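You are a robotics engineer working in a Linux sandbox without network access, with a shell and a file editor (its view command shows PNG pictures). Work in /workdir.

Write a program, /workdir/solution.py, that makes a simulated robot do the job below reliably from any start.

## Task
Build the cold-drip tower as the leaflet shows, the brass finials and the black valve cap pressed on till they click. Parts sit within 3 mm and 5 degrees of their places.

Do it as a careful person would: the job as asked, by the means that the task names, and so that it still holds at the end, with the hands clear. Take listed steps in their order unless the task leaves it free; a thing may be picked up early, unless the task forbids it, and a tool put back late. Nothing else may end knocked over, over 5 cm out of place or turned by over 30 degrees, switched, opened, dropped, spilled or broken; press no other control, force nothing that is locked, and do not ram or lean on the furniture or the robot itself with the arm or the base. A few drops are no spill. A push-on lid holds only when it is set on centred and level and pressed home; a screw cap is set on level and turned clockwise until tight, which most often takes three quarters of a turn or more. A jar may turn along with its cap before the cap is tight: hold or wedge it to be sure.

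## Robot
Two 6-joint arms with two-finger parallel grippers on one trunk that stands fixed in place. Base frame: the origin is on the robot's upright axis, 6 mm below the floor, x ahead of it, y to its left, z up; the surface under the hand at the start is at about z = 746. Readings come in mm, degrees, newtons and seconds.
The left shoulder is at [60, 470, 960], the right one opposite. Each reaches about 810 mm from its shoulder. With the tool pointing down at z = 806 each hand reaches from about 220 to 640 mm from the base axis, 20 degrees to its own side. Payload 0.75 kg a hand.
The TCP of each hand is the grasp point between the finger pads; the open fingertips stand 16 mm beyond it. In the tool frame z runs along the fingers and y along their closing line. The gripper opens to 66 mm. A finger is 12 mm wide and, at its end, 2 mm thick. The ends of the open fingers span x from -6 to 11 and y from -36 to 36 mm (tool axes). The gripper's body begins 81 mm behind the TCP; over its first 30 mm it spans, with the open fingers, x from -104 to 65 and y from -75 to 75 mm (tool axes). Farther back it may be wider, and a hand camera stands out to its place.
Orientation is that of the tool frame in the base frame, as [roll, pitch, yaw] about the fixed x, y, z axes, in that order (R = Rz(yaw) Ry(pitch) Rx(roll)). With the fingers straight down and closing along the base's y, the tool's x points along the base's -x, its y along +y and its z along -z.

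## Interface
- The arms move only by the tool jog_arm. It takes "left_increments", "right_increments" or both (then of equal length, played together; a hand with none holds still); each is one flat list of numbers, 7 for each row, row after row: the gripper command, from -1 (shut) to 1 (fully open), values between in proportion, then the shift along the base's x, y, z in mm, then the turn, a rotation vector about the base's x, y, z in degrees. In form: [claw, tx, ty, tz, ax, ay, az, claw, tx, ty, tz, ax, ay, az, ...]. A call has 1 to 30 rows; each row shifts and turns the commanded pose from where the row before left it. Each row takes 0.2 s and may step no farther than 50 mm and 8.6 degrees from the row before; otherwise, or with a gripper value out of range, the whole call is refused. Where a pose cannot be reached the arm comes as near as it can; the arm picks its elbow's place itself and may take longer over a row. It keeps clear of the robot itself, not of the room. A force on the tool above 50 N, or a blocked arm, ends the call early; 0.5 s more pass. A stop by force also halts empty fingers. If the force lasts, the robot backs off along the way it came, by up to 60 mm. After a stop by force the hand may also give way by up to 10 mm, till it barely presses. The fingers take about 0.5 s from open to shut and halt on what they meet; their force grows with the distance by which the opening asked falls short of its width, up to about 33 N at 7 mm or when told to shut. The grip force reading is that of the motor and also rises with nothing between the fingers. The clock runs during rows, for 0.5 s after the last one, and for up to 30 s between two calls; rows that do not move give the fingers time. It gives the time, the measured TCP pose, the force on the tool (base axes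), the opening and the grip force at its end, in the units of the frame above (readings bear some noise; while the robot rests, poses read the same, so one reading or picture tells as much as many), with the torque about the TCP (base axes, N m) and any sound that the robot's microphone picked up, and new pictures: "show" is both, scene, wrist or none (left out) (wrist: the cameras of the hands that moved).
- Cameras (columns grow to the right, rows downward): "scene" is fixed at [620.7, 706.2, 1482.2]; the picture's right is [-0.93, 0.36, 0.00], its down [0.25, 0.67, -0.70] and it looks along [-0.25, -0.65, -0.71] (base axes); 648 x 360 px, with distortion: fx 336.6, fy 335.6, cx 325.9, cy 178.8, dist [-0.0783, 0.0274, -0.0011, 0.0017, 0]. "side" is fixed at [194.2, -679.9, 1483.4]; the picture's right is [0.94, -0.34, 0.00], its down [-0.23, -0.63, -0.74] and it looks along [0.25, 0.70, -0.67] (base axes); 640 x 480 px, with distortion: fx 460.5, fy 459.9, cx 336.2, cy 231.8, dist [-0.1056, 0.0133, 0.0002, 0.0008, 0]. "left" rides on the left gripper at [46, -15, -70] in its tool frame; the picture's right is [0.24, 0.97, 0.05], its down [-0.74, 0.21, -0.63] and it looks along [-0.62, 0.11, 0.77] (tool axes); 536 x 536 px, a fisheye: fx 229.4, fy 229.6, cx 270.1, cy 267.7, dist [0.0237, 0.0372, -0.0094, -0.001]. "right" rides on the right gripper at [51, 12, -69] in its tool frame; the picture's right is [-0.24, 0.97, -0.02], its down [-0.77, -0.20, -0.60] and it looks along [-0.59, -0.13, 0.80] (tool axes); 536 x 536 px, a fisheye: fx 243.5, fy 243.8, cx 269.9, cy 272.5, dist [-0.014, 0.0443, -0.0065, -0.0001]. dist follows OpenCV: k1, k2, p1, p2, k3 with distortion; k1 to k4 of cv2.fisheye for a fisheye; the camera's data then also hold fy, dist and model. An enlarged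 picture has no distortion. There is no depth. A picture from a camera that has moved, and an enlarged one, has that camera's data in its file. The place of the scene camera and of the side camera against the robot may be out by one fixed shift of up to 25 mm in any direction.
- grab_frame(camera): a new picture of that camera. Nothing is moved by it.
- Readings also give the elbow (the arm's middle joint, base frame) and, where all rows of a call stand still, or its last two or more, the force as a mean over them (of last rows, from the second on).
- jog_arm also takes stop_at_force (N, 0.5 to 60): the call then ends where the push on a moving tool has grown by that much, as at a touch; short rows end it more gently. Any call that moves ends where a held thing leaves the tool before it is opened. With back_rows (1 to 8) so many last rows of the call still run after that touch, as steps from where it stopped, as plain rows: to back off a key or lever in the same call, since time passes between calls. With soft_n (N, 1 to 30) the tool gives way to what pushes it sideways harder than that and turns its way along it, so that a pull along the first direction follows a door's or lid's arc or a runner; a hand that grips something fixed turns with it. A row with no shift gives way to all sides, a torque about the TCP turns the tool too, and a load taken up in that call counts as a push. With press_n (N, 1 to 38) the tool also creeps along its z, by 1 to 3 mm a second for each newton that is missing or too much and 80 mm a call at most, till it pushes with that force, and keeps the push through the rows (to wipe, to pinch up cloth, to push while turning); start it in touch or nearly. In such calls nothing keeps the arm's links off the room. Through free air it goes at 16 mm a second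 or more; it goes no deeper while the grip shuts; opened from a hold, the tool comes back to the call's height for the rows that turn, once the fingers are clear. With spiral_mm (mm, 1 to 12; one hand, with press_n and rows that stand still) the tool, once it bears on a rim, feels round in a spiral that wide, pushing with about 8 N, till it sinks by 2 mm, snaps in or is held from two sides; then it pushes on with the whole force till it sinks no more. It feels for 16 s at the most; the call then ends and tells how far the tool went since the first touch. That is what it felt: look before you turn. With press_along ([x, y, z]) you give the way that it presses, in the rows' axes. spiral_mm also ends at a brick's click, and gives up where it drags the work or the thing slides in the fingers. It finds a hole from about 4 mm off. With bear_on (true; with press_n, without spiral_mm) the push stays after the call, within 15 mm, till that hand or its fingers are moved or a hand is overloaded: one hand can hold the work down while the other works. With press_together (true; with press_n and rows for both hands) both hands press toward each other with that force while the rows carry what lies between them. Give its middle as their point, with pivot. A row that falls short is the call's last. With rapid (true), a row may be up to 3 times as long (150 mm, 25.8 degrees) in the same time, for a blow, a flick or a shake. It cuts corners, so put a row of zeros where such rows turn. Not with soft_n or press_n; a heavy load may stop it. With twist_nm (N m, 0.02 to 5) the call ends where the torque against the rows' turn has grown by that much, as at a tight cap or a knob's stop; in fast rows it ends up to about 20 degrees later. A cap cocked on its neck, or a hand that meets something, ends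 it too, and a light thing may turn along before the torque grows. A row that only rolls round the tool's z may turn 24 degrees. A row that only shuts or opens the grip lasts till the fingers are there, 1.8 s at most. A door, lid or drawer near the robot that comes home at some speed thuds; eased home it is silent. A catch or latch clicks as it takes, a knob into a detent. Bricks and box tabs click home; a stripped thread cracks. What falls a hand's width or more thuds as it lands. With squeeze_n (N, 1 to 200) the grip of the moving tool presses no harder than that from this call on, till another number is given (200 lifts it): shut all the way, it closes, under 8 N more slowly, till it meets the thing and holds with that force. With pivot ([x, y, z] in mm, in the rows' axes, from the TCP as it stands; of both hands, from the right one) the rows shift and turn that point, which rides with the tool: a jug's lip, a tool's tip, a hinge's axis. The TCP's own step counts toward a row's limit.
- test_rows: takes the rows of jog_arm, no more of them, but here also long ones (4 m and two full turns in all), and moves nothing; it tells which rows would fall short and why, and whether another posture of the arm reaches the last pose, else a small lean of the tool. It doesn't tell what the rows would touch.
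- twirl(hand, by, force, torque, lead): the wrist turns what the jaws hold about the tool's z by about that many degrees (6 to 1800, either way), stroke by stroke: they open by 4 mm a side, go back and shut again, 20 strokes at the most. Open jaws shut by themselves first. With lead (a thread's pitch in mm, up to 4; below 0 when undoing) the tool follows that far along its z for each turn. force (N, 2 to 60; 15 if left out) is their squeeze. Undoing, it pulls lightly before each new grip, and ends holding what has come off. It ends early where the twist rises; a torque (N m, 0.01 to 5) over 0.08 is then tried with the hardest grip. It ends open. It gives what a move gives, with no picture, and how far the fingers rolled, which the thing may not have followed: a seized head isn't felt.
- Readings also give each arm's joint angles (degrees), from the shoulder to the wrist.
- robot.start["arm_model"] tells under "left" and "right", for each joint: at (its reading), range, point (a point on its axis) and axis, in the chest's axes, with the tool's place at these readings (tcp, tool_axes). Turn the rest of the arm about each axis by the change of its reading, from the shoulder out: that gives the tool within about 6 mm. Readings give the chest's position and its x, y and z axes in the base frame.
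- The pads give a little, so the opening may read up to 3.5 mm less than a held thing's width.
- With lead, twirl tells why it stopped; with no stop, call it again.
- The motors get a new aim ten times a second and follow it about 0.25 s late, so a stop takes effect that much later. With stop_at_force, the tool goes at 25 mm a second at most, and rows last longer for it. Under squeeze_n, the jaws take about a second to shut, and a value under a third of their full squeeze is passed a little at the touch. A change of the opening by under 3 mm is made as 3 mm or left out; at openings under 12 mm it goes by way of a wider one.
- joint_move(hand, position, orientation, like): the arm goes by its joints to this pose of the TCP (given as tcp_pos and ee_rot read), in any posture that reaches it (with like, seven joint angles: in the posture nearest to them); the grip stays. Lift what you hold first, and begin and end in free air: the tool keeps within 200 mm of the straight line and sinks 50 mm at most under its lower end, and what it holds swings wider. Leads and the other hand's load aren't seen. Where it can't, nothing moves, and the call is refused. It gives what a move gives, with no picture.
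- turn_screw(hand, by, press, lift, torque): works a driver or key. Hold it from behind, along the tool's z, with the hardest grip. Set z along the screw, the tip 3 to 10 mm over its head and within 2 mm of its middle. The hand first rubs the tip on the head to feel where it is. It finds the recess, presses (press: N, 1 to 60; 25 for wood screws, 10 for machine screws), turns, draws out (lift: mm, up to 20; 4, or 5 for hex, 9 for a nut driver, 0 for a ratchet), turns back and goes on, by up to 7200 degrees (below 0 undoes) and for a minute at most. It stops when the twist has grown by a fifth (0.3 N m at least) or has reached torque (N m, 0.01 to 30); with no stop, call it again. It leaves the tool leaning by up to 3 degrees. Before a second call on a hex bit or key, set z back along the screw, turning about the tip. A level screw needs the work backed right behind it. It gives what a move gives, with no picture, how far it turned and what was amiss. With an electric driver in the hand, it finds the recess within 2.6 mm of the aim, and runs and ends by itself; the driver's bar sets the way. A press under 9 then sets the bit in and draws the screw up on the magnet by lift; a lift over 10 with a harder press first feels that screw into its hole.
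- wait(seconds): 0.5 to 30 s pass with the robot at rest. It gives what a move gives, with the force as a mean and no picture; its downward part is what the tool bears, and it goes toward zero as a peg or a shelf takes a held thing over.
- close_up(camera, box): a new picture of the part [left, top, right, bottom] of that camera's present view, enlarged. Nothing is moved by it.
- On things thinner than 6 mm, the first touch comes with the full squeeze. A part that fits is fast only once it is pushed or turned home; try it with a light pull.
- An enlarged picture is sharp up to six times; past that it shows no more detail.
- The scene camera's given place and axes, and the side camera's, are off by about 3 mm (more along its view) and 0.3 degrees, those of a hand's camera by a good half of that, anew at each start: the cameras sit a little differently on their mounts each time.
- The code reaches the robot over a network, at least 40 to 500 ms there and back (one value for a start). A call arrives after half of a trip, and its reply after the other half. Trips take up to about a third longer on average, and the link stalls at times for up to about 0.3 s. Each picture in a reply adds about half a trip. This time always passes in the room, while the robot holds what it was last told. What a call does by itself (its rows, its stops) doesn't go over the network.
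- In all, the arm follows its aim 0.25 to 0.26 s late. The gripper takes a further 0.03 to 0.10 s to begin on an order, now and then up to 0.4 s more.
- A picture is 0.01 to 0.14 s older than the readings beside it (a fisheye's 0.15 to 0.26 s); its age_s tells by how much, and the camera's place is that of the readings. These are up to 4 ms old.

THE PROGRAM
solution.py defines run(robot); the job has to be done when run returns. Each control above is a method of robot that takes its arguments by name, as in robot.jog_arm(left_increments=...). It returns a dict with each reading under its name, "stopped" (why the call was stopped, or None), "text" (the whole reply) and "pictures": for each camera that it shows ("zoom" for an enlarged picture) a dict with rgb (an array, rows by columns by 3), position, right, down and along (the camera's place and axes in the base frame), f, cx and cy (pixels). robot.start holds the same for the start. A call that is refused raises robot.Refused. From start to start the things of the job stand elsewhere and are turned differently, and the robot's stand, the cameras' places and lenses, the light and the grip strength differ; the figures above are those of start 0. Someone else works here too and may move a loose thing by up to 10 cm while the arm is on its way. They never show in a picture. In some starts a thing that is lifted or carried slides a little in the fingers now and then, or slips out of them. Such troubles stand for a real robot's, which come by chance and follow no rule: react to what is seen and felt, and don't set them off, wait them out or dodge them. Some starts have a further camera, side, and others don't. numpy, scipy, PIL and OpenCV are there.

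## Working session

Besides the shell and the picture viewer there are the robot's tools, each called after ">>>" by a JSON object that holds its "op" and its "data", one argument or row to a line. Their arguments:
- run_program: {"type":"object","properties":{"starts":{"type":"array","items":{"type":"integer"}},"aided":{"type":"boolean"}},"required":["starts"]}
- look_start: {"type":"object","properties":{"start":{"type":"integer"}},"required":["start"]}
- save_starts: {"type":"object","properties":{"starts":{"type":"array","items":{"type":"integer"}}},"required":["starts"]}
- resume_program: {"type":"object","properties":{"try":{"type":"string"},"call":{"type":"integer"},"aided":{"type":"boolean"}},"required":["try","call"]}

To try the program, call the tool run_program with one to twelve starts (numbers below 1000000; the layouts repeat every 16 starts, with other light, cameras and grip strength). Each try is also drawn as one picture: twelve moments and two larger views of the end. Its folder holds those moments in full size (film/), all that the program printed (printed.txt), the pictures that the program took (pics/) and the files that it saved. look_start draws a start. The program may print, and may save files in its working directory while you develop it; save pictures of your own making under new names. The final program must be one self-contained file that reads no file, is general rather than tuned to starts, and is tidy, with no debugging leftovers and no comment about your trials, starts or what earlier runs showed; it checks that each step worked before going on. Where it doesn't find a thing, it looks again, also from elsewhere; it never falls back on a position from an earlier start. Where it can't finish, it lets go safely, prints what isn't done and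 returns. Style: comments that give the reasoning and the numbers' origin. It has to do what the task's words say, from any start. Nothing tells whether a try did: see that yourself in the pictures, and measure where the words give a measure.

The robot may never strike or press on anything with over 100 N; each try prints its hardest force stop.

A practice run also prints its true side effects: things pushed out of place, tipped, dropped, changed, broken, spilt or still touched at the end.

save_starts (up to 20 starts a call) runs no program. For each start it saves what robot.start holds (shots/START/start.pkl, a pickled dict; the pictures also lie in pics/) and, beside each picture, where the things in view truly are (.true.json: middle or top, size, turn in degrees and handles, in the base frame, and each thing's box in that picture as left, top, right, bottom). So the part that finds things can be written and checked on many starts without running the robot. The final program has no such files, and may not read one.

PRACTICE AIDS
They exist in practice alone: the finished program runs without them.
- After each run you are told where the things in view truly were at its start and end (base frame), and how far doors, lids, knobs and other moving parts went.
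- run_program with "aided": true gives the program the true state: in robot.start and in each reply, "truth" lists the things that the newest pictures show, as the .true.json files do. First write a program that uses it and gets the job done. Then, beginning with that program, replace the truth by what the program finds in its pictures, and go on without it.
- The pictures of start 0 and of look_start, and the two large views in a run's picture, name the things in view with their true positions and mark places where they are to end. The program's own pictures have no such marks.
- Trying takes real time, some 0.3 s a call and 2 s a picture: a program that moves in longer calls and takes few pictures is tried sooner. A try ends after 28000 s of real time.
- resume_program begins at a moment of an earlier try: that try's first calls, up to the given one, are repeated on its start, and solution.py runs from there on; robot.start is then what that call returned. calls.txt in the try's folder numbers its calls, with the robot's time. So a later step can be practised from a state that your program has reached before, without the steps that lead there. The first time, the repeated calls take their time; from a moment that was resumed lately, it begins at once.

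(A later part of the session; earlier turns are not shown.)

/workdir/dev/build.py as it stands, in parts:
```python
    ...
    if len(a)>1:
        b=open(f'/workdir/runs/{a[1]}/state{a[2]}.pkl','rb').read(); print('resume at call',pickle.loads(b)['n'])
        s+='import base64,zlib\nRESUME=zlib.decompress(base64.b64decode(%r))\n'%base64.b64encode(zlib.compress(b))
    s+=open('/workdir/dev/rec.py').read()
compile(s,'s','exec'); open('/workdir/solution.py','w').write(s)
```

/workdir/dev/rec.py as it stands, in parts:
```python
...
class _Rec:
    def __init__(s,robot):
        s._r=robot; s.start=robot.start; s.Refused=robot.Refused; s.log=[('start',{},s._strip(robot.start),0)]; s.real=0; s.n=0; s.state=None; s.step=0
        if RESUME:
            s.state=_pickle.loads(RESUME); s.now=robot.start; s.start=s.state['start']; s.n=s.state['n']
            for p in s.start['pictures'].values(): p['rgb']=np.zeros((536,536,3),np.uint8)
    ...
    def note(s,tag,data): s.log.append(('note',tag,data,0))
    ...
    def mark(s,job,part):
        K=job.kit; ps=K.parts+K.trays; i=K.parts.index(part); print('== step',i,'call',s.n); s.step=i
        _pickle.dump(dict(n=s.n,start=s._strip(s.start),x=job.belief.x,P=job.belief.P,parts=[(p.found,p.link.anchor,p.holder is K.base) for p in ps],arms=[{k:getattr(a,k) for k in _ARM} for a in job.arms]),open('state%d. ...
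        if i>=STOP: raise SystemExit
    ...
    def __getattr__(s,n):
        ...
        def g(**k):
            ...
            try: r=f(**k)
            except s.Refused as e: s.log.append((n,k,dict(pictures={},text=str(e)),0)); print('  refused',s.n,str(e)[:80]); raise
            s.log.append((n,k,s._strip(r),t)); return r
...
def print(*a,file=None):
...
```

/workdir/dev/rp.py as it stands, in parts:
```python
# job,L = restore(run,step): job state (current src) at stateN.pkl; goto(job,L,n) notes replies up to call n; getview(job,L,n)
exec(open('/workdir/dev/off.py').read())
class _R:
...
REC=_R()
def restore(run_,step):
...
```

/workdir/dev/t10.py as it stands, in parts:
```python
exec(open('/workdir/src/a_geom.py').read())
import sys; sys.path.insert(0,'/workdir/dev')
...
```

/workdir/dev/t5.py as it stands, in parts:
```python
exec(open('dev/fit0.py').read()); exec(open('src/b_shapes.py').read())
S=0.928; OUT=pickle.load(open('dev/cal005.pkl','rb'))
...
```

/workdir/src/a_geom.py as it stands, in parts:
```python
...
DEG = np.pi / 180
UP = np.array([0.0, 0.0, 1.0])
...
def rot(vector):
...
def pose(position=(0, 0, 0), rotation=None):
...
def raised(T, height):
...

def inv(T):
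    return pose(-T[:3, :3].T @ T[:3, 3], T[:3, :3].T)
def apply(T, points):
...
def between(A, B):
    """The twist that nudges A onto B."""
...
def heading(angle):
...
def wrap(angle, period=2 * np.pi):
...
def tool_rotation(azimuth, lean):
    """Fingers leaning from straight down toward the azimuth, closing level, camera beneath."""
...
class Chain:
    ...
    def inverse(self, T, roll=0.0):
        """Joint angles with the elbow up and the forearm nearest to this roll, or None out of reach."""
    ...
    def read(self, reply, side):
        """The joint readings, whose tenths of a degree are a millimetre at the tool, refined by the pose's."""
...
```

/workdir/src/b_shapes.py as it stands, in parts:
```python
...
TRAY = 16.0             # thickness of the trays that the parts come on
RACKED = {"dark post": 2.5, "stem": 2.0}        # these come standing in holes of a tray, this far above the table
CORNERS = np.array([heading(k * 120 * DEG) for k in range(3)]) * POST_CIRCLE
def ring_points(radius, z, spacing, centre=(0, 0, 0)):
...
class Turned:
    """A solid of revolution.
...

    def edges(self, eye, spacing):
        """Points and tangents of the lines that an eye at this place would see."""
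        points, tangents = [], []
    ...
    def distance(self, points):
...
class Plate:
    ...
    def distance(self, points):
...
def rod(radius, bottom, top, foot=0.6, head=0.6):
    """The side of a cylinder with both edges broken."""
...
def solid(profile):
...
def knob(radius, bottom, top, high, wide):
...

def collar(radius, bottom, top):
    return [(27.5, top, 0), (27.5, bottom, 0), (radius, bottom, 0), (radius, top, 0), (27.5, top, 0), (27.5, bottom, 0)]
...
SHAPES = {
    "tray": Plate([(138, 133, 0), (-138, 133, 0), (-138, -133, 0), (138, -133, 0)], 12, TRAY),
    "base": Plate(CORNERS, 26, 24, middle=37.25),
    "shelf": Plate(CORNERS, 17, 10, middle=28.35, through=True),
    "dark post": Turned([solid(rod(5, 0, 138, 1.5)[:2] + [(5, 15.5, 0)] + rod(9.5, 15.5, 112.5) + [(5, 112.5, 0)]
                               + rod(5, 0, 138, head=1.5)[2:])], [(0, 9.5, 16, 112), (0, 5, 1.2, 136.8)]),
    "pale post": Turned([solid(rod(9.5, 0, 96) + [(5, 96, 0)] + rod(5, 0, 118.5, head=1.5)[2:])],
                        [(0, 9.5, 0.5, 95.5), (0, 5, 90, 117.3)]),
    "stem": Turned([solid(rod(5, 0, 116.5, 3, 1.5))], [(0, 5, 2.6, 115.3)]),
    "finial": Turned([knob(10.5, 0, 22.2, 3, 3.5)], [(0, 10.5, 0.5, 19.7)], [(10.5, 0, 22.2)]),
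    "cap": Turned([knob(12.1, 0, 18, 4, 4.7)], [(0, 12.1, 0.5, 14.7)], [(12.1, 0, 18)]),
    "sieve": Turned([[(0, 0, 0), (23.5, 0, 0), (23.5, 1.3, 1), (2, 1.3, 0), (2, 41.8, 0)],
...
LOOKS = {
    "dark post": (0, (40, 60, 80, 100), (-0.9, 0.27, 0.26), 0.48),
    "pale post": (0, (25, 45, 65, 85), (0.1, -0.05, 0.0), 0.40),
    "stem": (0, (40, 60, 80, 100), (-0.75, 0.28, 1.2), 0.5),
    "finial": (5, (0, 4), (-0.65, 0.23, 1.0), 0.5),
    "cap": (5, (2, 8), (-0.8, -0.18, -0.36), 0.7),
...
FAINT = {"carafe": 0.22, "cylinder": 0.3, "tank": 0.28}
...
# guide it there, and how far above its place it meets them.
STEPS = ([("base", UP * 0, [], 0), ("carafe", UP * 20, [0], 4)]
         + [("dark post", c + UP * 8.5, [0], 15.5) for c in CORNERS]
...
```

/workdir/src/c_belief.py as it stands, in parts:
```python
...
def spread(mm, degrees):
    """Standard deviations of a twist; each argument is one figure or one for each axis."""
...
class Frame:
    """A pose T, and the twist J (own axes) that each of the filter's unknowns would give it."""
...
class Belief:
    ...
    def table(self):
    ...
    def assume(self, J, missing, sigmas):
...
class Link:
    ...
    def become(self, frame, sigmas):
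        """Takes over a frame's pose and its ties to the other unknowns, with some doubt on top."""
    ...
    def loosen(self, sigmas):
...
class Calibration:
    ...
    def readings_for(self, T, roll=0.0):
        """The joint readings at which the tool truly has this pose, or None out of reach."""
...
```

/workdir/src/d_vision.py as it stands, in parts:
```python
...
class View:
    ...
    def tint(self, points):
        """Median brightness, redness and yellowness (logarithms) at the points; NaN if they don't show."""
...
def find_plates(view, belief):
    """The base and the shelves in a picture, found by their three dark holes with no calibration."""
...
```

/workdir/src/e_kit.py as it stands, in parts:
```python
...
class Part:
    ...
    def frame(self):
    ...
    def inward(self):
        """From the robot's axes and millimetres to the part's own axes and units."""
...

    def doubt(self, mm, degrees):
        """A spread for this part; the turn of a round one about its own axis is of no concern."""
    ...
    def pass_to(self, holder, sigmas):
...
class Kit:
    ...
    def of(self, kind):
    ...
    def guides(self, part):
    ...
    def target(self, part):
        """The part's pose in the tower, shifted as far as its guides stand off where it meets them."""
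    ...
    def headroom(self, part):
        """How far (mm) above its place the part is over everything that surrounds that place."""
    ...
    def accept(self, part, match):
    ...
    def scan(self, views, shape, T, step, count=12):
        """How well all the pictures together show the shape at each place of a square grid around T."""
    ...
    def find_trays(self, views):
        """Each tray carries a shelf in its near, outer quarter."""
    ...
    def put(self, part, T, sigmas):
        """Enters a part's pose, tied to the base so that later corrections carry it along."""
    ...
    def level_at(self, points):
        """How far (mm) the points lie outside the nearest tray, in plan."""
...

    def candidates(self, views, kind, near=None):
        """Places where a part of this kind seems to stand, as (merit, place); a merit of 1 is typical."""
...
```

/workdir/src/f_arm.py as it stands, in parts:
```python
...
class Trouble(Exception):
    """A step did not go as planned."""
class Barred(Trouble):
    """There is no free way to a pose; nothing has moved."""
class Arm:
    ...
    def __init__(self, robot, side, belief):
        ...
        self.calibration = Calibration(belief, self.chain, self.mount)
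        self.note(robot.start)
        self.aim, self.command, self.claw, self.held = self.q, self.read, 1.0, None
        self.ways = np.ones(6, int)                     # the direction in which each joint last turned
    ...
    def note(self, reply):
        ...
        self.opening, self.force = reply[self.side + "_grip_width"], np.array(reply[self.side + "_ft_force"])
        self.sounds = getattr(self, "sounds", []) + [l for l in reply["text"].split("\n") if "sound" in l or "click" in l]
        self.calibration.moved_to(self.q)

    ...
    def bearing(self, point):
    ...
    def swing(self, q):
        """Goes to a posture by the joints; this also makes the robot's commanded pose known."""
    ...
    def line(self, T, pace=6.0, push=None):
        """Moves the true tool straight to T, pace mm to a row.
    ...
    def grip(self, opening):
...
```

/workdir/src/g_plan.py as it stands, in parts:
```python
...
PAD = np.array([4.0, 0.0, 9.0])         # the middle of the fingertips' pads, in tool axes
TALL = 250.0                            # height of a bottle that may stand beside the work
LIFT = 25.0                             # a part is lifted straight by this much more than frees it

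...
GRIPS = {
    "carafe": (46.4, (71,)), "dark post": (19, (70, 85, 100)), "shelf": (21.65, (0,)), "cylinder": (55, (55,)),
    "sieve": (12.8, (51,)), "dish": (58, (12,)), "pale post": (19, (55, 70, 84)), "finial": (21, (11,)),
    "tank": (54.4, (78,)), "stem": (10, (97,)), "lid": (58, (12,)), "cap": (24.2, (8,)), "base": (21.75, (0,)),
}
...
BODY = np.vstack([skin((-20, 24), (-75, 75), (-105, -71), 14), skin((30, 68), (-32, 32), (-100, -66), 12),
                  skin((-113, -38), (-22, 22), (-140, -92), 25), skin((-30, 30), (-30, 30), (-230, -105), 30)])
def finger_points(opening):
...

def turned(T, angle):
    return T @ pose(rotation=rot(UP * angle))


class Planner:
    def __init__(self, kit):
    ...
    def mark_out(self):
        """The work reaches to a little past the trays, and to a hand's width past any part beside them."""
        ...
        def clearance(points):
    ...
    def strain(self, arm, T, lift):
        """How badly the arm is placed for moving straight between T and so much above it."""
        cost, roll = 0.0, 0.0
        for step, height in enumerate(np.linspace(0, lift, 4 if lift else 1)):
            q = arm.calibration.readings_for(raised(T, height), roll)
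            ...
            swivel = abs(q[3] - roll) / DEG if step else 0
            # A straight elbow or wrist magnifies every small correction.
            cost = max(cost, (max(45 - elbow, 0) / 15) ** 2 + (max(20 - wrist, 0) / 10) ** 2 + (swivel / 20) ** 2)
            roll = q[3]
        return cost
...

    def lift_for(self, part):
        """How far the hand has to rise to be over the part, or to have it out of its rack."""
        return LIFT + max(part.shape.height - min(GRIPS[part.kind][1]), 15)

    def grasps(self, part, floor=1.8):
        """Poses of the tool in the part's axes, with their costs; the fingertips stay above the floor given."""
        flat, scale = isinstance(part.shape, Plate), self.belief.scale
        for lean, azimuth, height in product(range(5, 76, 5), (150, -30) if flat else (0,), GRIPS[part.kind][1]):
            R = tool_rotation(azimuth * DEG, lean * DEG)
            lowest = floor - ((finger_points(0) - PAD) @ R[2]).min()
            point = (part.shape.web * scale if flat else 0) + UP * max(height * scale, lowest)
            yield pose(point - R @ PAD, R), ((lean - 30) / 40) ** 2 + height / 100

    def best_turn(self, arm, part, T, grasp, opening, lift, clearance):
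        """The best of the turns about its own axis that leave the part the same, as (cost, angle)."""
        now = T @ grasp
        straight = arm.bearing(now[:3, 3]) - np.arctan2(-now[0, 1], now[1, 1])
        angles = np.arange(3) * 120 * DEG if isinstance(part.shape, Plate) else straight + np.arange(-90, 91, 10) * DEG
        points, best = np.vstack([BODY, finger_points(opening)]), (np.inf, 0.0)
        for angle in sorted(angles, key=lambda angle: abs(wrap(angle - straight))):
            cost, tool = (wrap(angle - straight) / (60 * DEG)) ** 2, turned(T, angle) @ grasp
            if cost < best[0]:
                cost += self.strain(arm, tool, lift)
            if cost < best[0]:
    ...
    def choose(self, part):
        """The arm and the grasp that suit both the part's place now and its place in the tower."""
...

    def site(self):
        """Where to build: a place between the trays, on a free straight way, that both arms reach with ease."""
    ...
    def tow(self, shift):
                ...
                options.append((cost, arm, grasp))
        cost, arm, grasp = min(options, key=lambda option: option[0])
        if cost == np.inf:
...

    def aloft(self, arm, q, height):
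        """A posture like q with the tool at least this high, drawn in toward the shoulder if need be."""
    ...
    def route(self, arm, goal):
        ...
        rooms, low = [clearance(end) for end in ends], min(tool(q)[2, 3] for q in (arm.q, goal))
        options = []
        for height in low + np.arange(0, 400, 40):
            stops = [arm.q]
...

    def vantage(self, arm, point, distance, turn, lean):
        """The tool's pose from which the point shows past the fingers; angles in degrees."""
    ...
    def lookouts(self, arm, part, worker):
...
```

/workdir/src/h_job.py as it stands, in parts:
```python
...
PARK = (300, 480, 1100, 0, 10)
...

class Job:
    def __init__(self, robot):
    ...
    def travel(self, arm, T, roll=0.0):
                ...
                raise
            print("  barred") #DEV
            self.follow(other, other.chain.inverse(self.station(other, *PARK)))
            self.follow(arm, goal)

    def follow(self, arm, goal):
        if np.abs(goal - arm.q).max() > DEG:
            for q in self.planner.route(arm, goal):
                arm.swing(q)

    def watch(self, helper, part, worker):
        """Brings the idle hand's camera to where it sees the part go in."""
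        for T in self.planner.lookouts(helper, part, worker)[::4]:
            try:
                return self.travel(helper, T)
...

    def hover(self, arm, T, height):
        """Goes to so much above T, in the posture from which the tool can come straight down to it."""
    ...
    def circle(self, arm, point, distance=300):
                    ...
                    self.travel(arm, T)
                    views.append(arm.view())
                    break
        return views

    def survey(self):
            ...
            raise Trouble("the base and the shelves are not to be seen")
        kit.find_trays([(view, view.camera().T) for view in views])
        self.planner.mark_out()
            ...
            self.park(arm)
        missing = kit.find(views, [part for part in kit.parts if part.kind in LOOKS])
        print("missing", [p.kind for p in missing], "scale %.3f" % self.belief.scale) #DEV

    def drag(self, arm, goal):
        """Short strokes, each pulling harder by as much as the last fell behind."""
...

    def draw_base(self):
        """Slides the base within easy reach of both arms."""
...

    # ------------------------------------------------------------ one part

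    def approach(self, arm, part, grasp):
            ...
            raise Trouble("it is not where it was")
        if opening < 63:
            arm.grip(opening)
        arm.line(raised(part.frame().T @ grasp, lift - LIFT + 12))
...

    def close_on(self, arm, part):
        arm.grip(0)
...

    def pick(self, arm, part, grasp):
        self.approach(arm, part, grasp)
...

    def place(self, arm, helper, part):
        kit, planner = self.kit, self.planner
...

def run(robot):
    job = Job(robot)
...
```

```bash
cd /workdir && python3 - <<'EOF'
import sys; sys.path.insert(0,'/workdir/dev'); from ed import sub
sub('src/b_shapes.py',('STEPS = (',None),'''STEPS = ([("base", UP * 0, [], 0), ("carafe", UP * 20.5, [0], 3.5)]
         + [("dark post", c + UP * 6.6, [0], 17) for c in CORNERS]
         + [("shelf", UP * 119.3, [2, 3, 4], 25.5), ("cylinder", UP * 113.6, [5], 16), ("sieve", UP * 117.8, [6], 66),
            ("dish", UP * 177.7, [6], 6)]
         + [("pale post", c + UP * 129, [2 + k], 15.5) for k, c in enumerate(CORNERS)]
         + [("shelf", UP * 224.7, [9, 10, 11], 22.5)]
         + [("finial", c + UP * 234.7, [9 + k], 12.5) for k, c in enumerate(CORNERS)]
         + [("tank", UP * 223.4, [12], 11.3), ("stem", UP * 225, [16], 27), ("lid", UP * 302.4, [17], 39),
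            ("cap", UP * 331, [17], 10)])


''',
'''    def edges(self, eye, spacing):
        """Points and tangents of the lines''','''    def attitudes(self):
        """The poses in which it can rest on a level top with its middle over the origin, upright first."""
        outline = np.vstack([profile[:, :2] for profile, _ in self.profiles]) - [0, self.height / 2]
        tilts = np.arange(-1, 182) * DEG
        heights = (np.c_[np.abs(np.sin(tilts)), -np.cos(tilts)] @ outline.T).max(1)
        poses = []
        for k in np.flatnonzero((heights[1:-1] < heights[:-2]) & (heights[1:-1] <= heights[2:])) + 1:
            if k == 1 or heights[k] <= min(heights[max(k - 20, 0):k + 20].min(), 45):
                for yaw in np.arange(0, 2 * np.pi, 10 / (self.height + self.radius)) if 1 < k < 181 else (0,):
                    R = rot(UP * yaw) @ rot([0, tilts[k], 0])
                    poses.append(pose(UP * heights[k], R) @ pose(-UP * self.height / 2))
        return poses

    def edges(self, eye, spacing):
        """Points and tangents of the lines''',
'''def collar(''','''def socketed(profile):
    return [(5.35, 9, 0), (5.35, 0, 1)] + profile[1:]


def collar(''',
'Turned([solid(rod(9.5, 0, 96) + [(5, 96, 0)] + rod(5, 0, 118.5, head=1.5)[2:])]','Turned([socketed(solid(rod(9.5, 0, 96) + [(5, 96, 0)] + rod(5, 0, 118.5, head=1.5)[2:]))]',
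'[knob(10.5, 0, 22.2, 3, 3.5)]','[socketed(knob(10.5, 0, 22.2, 3, 3.5))]','[knob(12.1, 0, 18, 4, 4.7)]','[socketed(knob(12.1, 0, 18, 4, 4.7))]')
sub('src/e_kit.py',
'    def doubt(','''    def middle(self):
        return apply(self.frame().T, UP * self.shape.height * self.belief.scale / 2)

    def doubt(''',
('    def candidates',None),'''    def candidates(self, views, kind, near=None, fallen=False):
        """Poses in which a part of this kind seems to rest, as (merit, pose); a merit of 1 is typical."""
        belief, shape = self.belief, SHAPES[kind]
        radius, heights, colour, typical = LOOKS[kind]
        attitudes = [pose(T[:3, 3] * belief.scale, T[:3, :3]) for T in shape.attitudes()[:None if fallen else 1]]
        tiles = np.array([(x, y, 0) for x in range(200, 850, 60) for y in range(-750, 751, 60)])
        tiles = tiles[self.level_at(tiles) < 130 if near is None else np.hypot(*(tiles - near).T[:2]) < 190]
        spots = []
        for level in {0, RACKED.get(kind, TRAY), TRAY * fallen}:
            side = 1 if level else -1
            for tile, (index, T) in product(tiles[side * self.level_at(tiles) < 45], enumerate(attitudes)):
                p, s = self.scan(views, shape, pose(tile + UP * (belief.table + level * belief.scale)) @ T, 3, 20)
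                keep = np.argsort(s)[-25:]
                spots.append(np.c_[p[keep] - T[:3, 3], s[keep], np.full((25, 2), (index, side))])
        spots = np.vstack(spots)
        spots = spots[np.argsort(spots[:, 3])[-20000:]]
        places, poses = spots[:, :3], np.array(attitudes)[spots[:, 4].astype(int)]
        poses[:, :3, 3] += places
        scores = spots[:, 3] * (spots[:, 5] * self.level_at(places) < 3) * self.vacant(shape, poses)
        skin = np.vstack([ring_points(radius, z, 100)[0] for z in heights]) * belief.scale
        wood = np.array([(x, y, TRAY) for x in range(-130, 131, 26) for y in range(-130, 131, 26)]) * belief.scale
        wood = np.vstack([apply(tray.frame().T, wood) for tray in self.trays])
        woods = [view.tint(apply(inv(camera), wood)) for view, camera in views]
        found = []
        for _ in range(40 if fallen else 20):
            if scores.max() < 0.4 * typical:
                break
            T, place = poses[scores.argmax()], places[scores.argmax()]
            scores[(np.linalg.norm(places - place, axis=1) < 20) & (poses[:, :3, 2] @ T[:3, 2] > 0.7)] = 0
            p, s = self.scan(views, shape, T, 1, 7)
            T = pose(p[s.argmax()], T[:3, :3])
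            tints = [view.tint(apply(inv(camera) @ T, skin)) - wood for (view, camera), wood in zip(views, woods)]
            tints = [tint for tint in tints if np.isfinite(tint).all()]
            if len(tints) > 1:
                miss = (np.median(tints, 0) - colour) / ([0.12, 0.05, 0.09] + (0.3 if fallen else 0.15) * np.abs(colour))
                self.dbg = getattr(self, "dbg", []) + [(kind, p[s.argmax()], s.max(), np.median(tints, 0))] #DEV
                # A tall thing beside the trays is likelier a glass or a bottle than a part that nobody has moved.
                stray = near is None and shape.height > 25 and place[2] < belief.table + 1
                found.append((min(s.max() / typical, 1.15 + fallen) - 0.02 * miss @ miss - 0.4 * stray, T))
        return sorted(found, key=lambda offer: -offer[0])

    def vacant(self, shape, poses):
        """In which poses the shape would not be inside a part that is already known."""
        axes = poses[:, None, :3, 3] + np.linspace(0, shape.height, 7)[:, None] * poses[:, None, :3, 2]
        return np.min([other.shape.distance(apply(other.inward(), axes)).min(1)
                       for other in self.parts if other.found], 0) > 0.6 * shape.radius

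    def find(self, views, parts):
        """Finds round parts that stand upright; each place goes to the kind that explains it best."""
        for small in (False, True):                     # details of the large parts would pass for small ones
            kinds = sorted({part.kind for part in parts if (part.shape.height + part.shape.radius < 40) == small})
            offers = [(*offer, kind) for kind in kinds for offer in self.candidates(views, kind)]
            for merit, T, kind in sorted(offers, key=lambda offer: -offer[0]):
                wanted = [part for part in parts if part.kind == kind and not part.found]
                if wanted and merit > 0.55 and self.vacant(SHAPES[kind], T[None])[0]:
                    self.put(wanted[0], T, wanted[0].doubt(1.5, 1))

    def plate_candidates(self, views, part):
        """Poses of the plates of the part's kind that the pictures show and that are not known yet."""
        others = [other.frame().T for other in self.of(part.kind) if other.found]
        found = []
        for view, camera in views:
            for kind, match in find_plates(view, self.belief):
                T = camera @ pose(match.T[:3, 3] * self.belief.scale, match.T[:3, :3])
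                turn = between(T, part.frame().T)[5]
                if kind == part.kind and all(np.linalg.norm((T - U)[:3, 3]) > 60 for U in others):
                    found.append((match.quality / 0.6, turned(T, turn - wrap(turn, 120 * DEG))))
        return sorted(found, key=lambda offer: -offer[0])


''')
sub('src/a_geom.py','def inv(T):','''def turned(T, angle):
    return T @ pose(rotation=rot(UP * angle))


def inv(T):''')
sub('src/f_arm.py',('        self.sounds = getattr','        self.calibration.moved_to'),'''        self.clicks += reply.get("heard", "").count("click")
''',"        self.note(robot.start)\n","        self.clicks = 0\n        self.note(robot.start)\n")
sub('src/g_plan.py','''def turned(T, angle):
    return T @ pose(rotation=rot(UP * angle))


''','',
'''        cost, roll = 0.0, 0.0
''','''        cost, roll, body = 0.0, 0.0, apply(T, BODY) - arm.chain.shoulder
        # The robot keeps its hands off the arms' pedestals and the platform that they stand on.
        if (((body[:, 2] < 10) & (np.hypot(body[:, 0], body[:, 1]) < 140)) | ((body[:, 2] < -80) & (body[:, 0] < 55))).any():
            return np.inf
''',
'''            # A straight elbow or wrist magnifies every small correction.
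            cost = max(cost, (max(45 - elbow, 0) / 15) ** 2 + (max(20 - wrist, 0) / 10) ** 2 + (swivel / 20) ** 2)
''','''            # A straight elbow or wrist magnifies every small correction; a rolled forearm is hard to unwind.
            cost = max(cost, (max(45 - elbow, 0) / 15) ** 2 + (max(20 - wrist, 0) / 7) ** 2 + (swivel / 20) ** 2
                       + (q[3] / (75 * DEG)) ** 2 + (q[4] < 0))
''',
('    def lift_for','        points, best = np'),'''    def lift_for(self, part):
        """How far the hand has to rise to be over the part, or to have it out of its rack."""
        return LIFT + (max(part.shape.height - min(GRIPS[part.kind][1]), 15) if upright(part.frame().T) else part.shape.radius + 10)

    def grasps(self, part, floor=1.8):
        """Poses of the tool in the part's axes, with their costs; the fingertips stay above the floor given.

        A part that lies on its side is taken more across its axis, and less deep so as to miss the table.
        """
        flat, scale = isinstance(part.shape, Plate), self.belief.scale
        leans, depths = (range(5, 76, 5), (0,)) if upright(part.frame().T) else (range(50, 121, 7), (0, 2.5, 5))
        for lean, depth, azimuth, height in product(leans, depths, (150, -30) if flat else (0,), GRIPS[part.kind][1]):
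            R = tool_rotation(azimuth * DEG, lean * DEG)
            lowest = floor - ((finger_points(0) - PAD)[finger_points(0)[:, 2] > -15] @ R[2]).min()
            point = (part.shape.web * scale if flat else 0) + UP * max(height * scale, lowest)
            yield pose(point - R @ (PAD + UP * depth), R), ((lean - 30) / 40) ** 2 + height / 100 + depth / 2

    def best_turn(self, arm, part, T, grasp, opening, lift, clearance):
        """The best of the turns about its own axis that leave the part the same, as (cost, angle)."""
        ahead = (heading(arm.bearing(T[:3, 3])) if abs(T[2, 2]) > 0.8 else -UP) @ T[:3, :3]
        straight = np.arctan2(ahead[1], ahead[0]) - np.arctan2(-grasp[0, 1], grasp[1, 1])
        angles = np.arange(3) * 120 * DEG if isinstance(part.shape, Plate) else straight + np.arange(-90, 91, 10) * DEG
''',
'class Planner:','''def upright(T):
    return T[2, 2] > 0.8


class Planner:''',
'    def site(','''    def poke(self, part):
        """The arm, and its pose in the part's axes, for pressing on the part's top with shut fingers."""
        options = []
        for arm, lean in product(self.kit.arms, range(10, 46, 5)):
            R = tool_rotation(0, lean * DEG)
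            touch = pose(UP * part.shape.height * self.belief.scale - R @ TIP, R)
            cost, angle = self.best_turn(arm, part, part.frame().T, touch, 0, 25, self.room(arm, part, hands=False))
            lever = np.linalg.norm((part.middle() - arm.chain.shoulder)[:2])
            options.append((cost + (lean / 25) ** 2 + lever / 150, arm, turned(pose(), angle) @ touch))
        return cheapest(options, "no hand can press it")

    def site(''',
('        cost, arm, grasp = min(options','    def aloft'),'''        return cheapest(options, "no hand reaches it")

''',
'def upright(','''def cheapest(options, complaint):
    """What goes with the least of the costs that the options begin with."""
    cost, *rest = min(options, key=lambda option: option[0])
    if cost == np.inf:
        raise Trouble(complaint)
    return rest


def upright(''',
('        options = []\n        for height in low','    def vantage'),'''        options, legs = [], {}

        def shortfall(a, b):
            worst = 0.0
            for q in np.linspace(a, b, int(np.abs((b - a) / [1, 1, 1, 3, 3, 4]).max() / (2.5 * DEG)) + 4)[1:]:
                placed = apply(tool(q), points)
                # The soft arm strays up to 3 cm under way, less so near the ends.
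                wanted = min([35] + [room - 3 + 0.15 * np.linalg.norm(placed - end, axis=1).min()
                                     for room, end in zip(rooms, ends)])
                worst = max(worst, (wanted - clearance(placed)) / max(wanted, 5))
            return worst

        for height, rungs in product(low + np.arange(0, 400, 40), ((), (50,), (40, 100))):
            up, down = ([self.aloft(arm, q, min(tool(q)[2, 3] + rung, height)) for rung in (*rungs, np.inf)]
                        for q in (arm.q, goal))
            stops = [arm.q]
            for q in up + down[::-1]:
                if min(np.abs(q - stops[-1]).max(), np.abs(q - goal).max()) > DEG:
                    stops.append(q)
            ways = [(tuple(a), tuple(b)) for a, b in zip(stops, stops[1:] + [goal])]
            legs.update({way: shortfall(*np.array(way)) for way in ways if way not in legs})
            options.append((max(legs[way] for way in ways), stops[1:] + [goal]))
            if options[-1][0] < 0.1:
                break
        worst, stops = min(options, key=lambda option: option[0])
        if worst > 0.1: print("  route shortfall %.2f" % worst, np.round(rooms)) #DEV
        if worst > 0.75:
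            raise Barred("no free way")
        return stops

''',
"LIFT = 25.0 ","TIP = np.array([9.0, 0.0, 16.0])        # the corner of the fingertips that is lowest when they lean\nLIFT = 25.0 ")
sub('src/h_job.py',
('            print("  barred")','    def follow'),'''            print("  barred") #DEV
            self.follow(other, other.chain.inverse(self.station(other, *PARK)))
            self.follow(arm, goal)

''',
'''            for q in self.planner.route(arm, goal):
                arm.swing(q)
''','''            for q in self.planner.route(arm, goal):
                try:
                    arm.swing(q)
                except Barred:                          # the robot refuses a swing that bulges far from the straight line
                    for stop in np.linspace(arm.q, q, 4)[1:]:
                        arm.swing(stop)
''',
('    def watch','    def hover'),'''    def watch(self, helper, part, worker, skip=0):
        """Brings the idle hand's camera to where it sees the part go in, passing over the best places if told to."""
        for T in self.planner.lookouts(helper, part, worker)[skip::4]:
            try:
                return self.travel(helper, T)
            except Barred:
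                continue

''',
"                    views.append(arm.view())\n                    break\n","                    views.append(arm.view())\n                    break\n",
('        missing = kit.find','    def drag'),'''        kit.find(posed(views), [part for part in kit.parts if part.kind in LOOKS])
        print("missing", [p.kind for p in kit.parts if not p.found], "scale %.3f" % self.belief.scale) #DEV

    def search(self, part):
        """Looks for a part that has moved or fallen: around where it was last, then all over the work."""
        kit, places = self.kit, [part.middle()] * part.link.anchor[:3, 3].any().item()
        places += sorted((thing.middle() for thing in kit.trays + [kit.base]), key=lambda p: np.linalg.norm(p - part.middle()))
        part.pass_to(None, spread(0, 0))
        part.found = False
        for place in places:
            place[2] = self.belief.table + 30
            arm = self.arms[int(place[1] < 0)]
            views = posed(self.circle(arm, place, 280))
            offers = kit.candidates(views, part.kind, place, True) if part.kind in LOOKS else kit.plate_candidates(views, part)
            print("  offers", [(round(m, 2), T[:3, 3].round(), T[:3, 2]) for m, T in offers[:5]]) #DEV
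            if self.confirm(arm, part, [offer for offer in offers[:6] if offer[0] > max(0.5, offers[0][0] - 0.35)]):
                return
        raise Trouble("it is nowhere to be seen")

    def confirm(self, arm, part, offers):
        """Settles in enlarged pictures which of the poses on offer the part has, if any."""
        best = (0.0,)
        for merit, T in offers:
            self.kit.put(part, T, part.doubt(3, 4))
            match = self.kit.match(arm.view(self.around(part, 12)), part)
            print("   #%d" % REC.n, "offer %.2f q %.2f s %.2f" % (merit, match.quality, match.share)) #DEV
            if match.quality > 1.3 * FAINT.get(part.kind, 0.35) and match.quality + merit / 5 > best[0] and match.share > 0.4:
                best = match.quality + merit / 5, T, match
        part.found = len(best) > 1
        if part.found:
            self.kit.put(part, best[1], part.doubt(3, 4))
            self.kit.accept(part, best[2])
            print("  found", part.frame().T[:3, 3], part.frame().T[:3, 2]) #DEV
        return part.found

''',
"kit.find_trays([(view, view.camera().T) for view in views])","kit.find_trays(posed(views))",
"class Job:",'''def posed(views):
    return [(view, view.camera().T) for view in views]


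class Job:''',
('    def draw_base','    # ------------------------------------------------------------ one part'),'''    def draw_base(self, base):
        """Slides the base within easy reach of both arms."""
        for _ in range(3):
            shift = (self.planner.site() - base.frame().T[:3, 3]) * [1, 1, 0]
            print("shift", shift) #DEV
            if np.linalg.norm(shift) < 25:
                break
            arm, grasp = self.planner.tow(shift)
            self.approach(arm, base, grasp)
            arm.line(base.frame().T @ grasp, 2, push=-4 * UP)
            before = arm.frame().T
            self.close_on(arm, base)
            try:
                self.drag(arm, pose(shift) @ before)
            finally:
                moved = (arm.frame().T - before)[:3, 3] * [1, 1, 0]
                base.link.become(Frame(pose(moved)) @ base.frame(), spread((5, 5, 0.3), (0.1, 0.1, 6)))
            self.let_go(arm, base)
            if not self.look(arm, [base], self.around(base, 15)):
                raise Trouble("it did not follow the hand")
        for arm in self.arms:
            self.travel(arm, self.planner.vantage(arm, base.middle(), 270, 0, 30))
            if not self.look(arm, [base], self.around(base, 15)):
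                raise Trouble("it is not where it was")
            self.park(arm)

''',
('    def place(','def run('),'''    def let_go(self, arm, part):
        arm.held = None
        if arm.claw < 1:
            arm.grip(arm.opening + 9)
        for lift in np.array([1, 0.6, 0.3]) * (self.planner.lift_for(part) + 10):
            if self.planner.strain(arm, raised(arm.frame().T, lift), 0) < np.inf:
                arm.line(raised(arm.frame().T, lift), 5)
                break
        arm.grip(66)

    def marks(self, part):
        """The parts of the tower by which this one's place is told: the top plate and its guides."""
        deck = ([self.kit.base] + [shelf for shelf in self.kit.of("shelf") if shelf.holder is self.kit.base and shelf is not part])[-1]
        return [deck] + [guide for guide in self.kit.guides(part) if guide is not deck]

    def sight(self, part, doubt):
        """Both cameras look at the part and its place, allowing that it or the tower has shifted by so much."""
        part.link.loosen(part.doubt(doubt, doubt))
        self.kit.base.link.loosen(spread((0.5, 0.5, 0), (0, 0, 0.25)) * doubt)
        seen = []
        for arm in sorted(self.arms, key=lambda arm: arm.held is None):
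            mouth = apply(self.kit.target(part), ring_points(part.shape.radius + 20, part.entry - 20, 20)[0])
            seen += self.look(arm, self.marks(part) + [part], np.vstack([self.around(part, 4 * doubt), mouth]))
        if part not in seen or len(set(seen)) < 2:
            raise Trouble("it does not show at its place")

    def place(self, arm, part):
        kit, planner, entry = self.kit, self.planner, part.entry * self.belief.scale
        cost, berth = planner.berth(arm, part, inv(part.link.T), planner.room(arm, hands=False))
        if cost == np.inf: print("  no berth") #DEV

        def tool(height):
            return raised(kit.target(part) @ berth, height - berth[2, 3]) @ inv(part.link.T)

        def miss():
            return (part.frame().T - kit.target(part))[:3, 3]

        def sinks(height):
            for push in (0, 2.5):
                arm.line(tool(height), 2, push=-push * UP)
                print("  down %.0f" % height, miss() - UP * height, arm.force) #DEV
                if miss()[2] < height + 2.5 + (entry - height) / 15:
                    return True
            return False

        self.hover(arm, tool(0), kit.headroom(part) + 30)
        for attempt in range(8):
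            if attempt % 2 == 0:
                self.watch(planner.other(arm), part, tool(0), 2 * attempt)
            self.sight(part, 2.5)
            print("  miss", miss() - UP * entry, "tilt", part.frame().T[:2, 2] / DEG) #DEV
            arm.line(tool(entry + 10), 4)
            self.sight(part, 1)
            for _ in range(4):
                arm.line(tool(entry + 6), 2)
                arm.line(tool(entry + 2.5), 2)
                print("  near", miss() - UP * entry) #DEV
                if np.hypot(*miss()[:2]) < 1.0:
                    break
                arm.line(tool(entry + 10), 4)
            if all(sinks(height) for height in np.linspace(max(entry - 5.5, 0), berth[2, 3], int(entry / 12) + 2)):
                break
            print("stuck", part.kind, miss() - UP * entry) #DEV
        else:
            raise Trouble("it does not go in")
        if not berth[2, 3]:
            arm.line(tool(0), 2, push=-2 * UP)
        print("  in", miss(), arm.force) #DEV
        part.holder = kit.base
        part.link.become(Frame(pose(part.place)), spread(0, 0))
        self.let_go(arm, part)

    def inspect(self, part, proud=0.0):
        """Sees whether the part sits at its place, or no more than so much proud of it."""
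        part.link.loosen(spread((0, 0, 3), 0))
        self.kit.base.link.loosen(spread((1.5, 1.5, 0), (0, 0, 1)))
        self.sight(part, 1)
        off = between(pose(part.place), part.link.T)
        print("  left at", off / spread(1, 1)) #DEV
        if np.hypot(*off[:2]) > 2.5 or off[2] > 2.5 + proud or np.hypot(*off[3:5]) > 4 * DEG:
            raise Trouble("it sits off its place")
        self.belief.assume(part.link.frame().J, -off, spread((0.3, 0.3, 0.7 + proud), 0.15))     # the seats' play

    def press(self, part):
        """Bears on the part with shut fingers, harder and harder, till it clicks."""
        arm, touch = self.planner.poke(part)
        self.watch(self.planner.other(arm), part, part.frame().T @ touch)
        self.hover(arm, part.frame().T @ touch, 30)
        self.look(arm, [part], self.around(part, 12))
        arm.grip(0)
        for height in (15, 7, 2):
            arm.line(raised(part.frame().T @ touch, height), 3)
        for push in range(0, 80, 4):
            arm.line(raised(part.frame().T @ touch, -4), 2, push=-push * UP)
            slid = (arm.frame().T - part.frame().T @ touch)[:3, 3]
            print("  press", arm.side[0], push, slid, arm.force, arm.clicks) #DEV
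            if arm.clicks or arm.force[2] > 38 or np.linalg.norm(slid) > 6:     # the stiffest fits take about 28 N
                break
        arm.line(raised(part.frame().T @ touch, -2), 2, push=0 * UP)
        self.let_go(arm, part)

    def fit(self, part):
        for arm in self.arms:
            arm.clicks = 0
        if part.holder is None:
            self.planner.mark_out()
            arm, grasp, worker = self.planner.choose(part)
            print(part.kind, arm.side, "lean %.0f" % (np.arccos(-grasp[2, 2]) / DEG), "cost %.1f" % self.planner.cost) #DEV
            self.watch(self.planner.other(arm), part, worker)
            self.pick(arm, part, grasp)
        if part.holder in self.arms:
            self.place(part.holder, part)
        for _ in range(3 * (part.kind in PRESSED)):
            if not any(arm.clicks for arm in self.arms):
                self.inspect(part, part.entry / 2)
                self.press(part)
        self.inspect(part)

    def recover(self, part):
        """After a mishap: frees the hands, unless one still has the part, and finds the part again."""
        if part.holder in self.arms and self.holds(part.holder, part):
            return
        for arm in self.arms:
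            if arm.claw < 1 or self.planner.room(arm)(apply(arm.frame().T, finger_points(66))) < 15:
                if arm.held:
                    part.pass_to(None, spread(0, 0))
                    print("lost at", part.frame().T[:3, 3] - UP * self.belief.table) #DEV
                self.let_go(arm, part)
        self.search(part)

    def build(self):
        if self.kit.base.found: self.survey = self.draw_base = lambda *a: 0 #DEV
        self.survey()
        for part in self.kit.parts:
            if part.holder is self.kit.base: continue #DEV
            REC.mark(self, part) #DEV
            for attempt in range(5):
                try:
                    if attempt or not part.found:
                        self.recover(part)
                    (self.draw_base if part is self.kit.base else self.fit)(part)
                    break
                except Trouble as trouble:
                    print("TROUBLE", part.kind, trouble, REC.n) #DEV
                    if not part.found: raise #DEV
            else:
                raise Trouble("gave up")
        for arm in self.arms:
            self.park(arm)


''',
('    def close_on','    def pick'),'''    def holds(self, arm, part):
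        return -5 < arm.opening - GRIPS[part.kind][0] * self.belief.scale < 3      # the pads give by up to 3.5 mm

    def close_on(self, arm, part):
        arm.grip(0)
        print("  opening %.1f of %.1f" % (arm.opening, GRIPS[part.kind][0] * self.belief.scale)) #DEV
        if not self.holds(arm, part):
            raise Trouble("the fingers did not get it")

''',
'''        if opening < 63:
''','''        view = arm.view() #DEV
        print("   others", ["%s %d q%d s%d" % (o.kind[:4], np.linalg.norm(m.T[:3, 3]), 100 * m.quality, 100 * m.share) for o in self.kit.parts[1:] if o.found and not o.holder and o is not part and o.shape.height > 50 and np.linalg.norm(o.middle() - part.middle()) < 220 for m in [self.kit.match(view, o)]]) #DEV
        if opening < 63:
''')
sub('dev/rec.py',"_pickle.dump(dict(n=s.n,","_pickle.dump(dict(n=s.n,done=s.n-s.ref,","s.state=None; s.step=0","s.state=None; s.step=s.ref=0","except s.Refused as e: ","except s.Refused as e: s.ref+=1; ","s.n=s.state['n']","s.n=s.state['done']")
sub('dev/build.py',"pickle.loads(b)['n']","pickle.loads(b)['done']")
EOF
python3 dev/build.py && python3 - <<'EOF'
exec(open('/workdir/dev/rp.py').read())
for k,s in SHAPES.items():
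    if k in LOOKS: A=s.attitudes(); print(k,len(A),sorted({int(round(np.arccos(T[2,2])/DEG)) for T in A}),end='; ')
job,L=restore('017_start0',15); K=job.kit; P=job.planner; P.mark_out()
for i in (13,14): a,t=P.poke(K.parts[i]); print(a.side,np.arccos(-t[2,2])/DEG)
for i in range(15,20):
    part=K.parts[i]; t0=time.time(); arm,grasp,worker=P.choose(part); print(part.kind,arm.side,np.arccos(-grasp[2,2])/DEG,P.cost,len(P.route(arm,arm.calibration.readings_for(raised(part.frame().T@grasp,50)))),time.time()-t0)
    part.holder=K.base; part.link.become(Frame(pose(part.place)),spread(0,0))
job,L=restore('017_start13',12); K=job.kit; P=job.planner; P.mark_out(); arm,grasp,worker=P.choose(K.parts[12]);print(np.arccos(-grasp[2,2])/DEG,P.cost)
EOF
```

```text
dark post 93 [0, 90]; pale post 81 [0, 90]; stem 77 [0, 90]; finial 23 [0, 90, 180]; cap 21 [0, 90, 180]; sieve 51 [0, 108]; dish 2 [0, 180]; lid 2 [0, 180]; carafe 74 [0, 111, 180]; cylinder 67 [0, 96, 180]; tank 80 [0, 90, 180]; left 14.999999999999995
left 10.00000000000005
finial left 25.000000000000004 3.8651390721566394 1 0.5254108905792236
tank right 35.0 0.7984566942165741 1 0.07760024070739746
stem left 29.99999999999999 1.6072861905356952 2 0.2205204963684082
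lid right 35.0 2.371719259842485 1 0.42673325538635254
cap right 35.0 2.31016552029112 1 0.45624709129333496
10.000000000000012 2.3490903793303297
```

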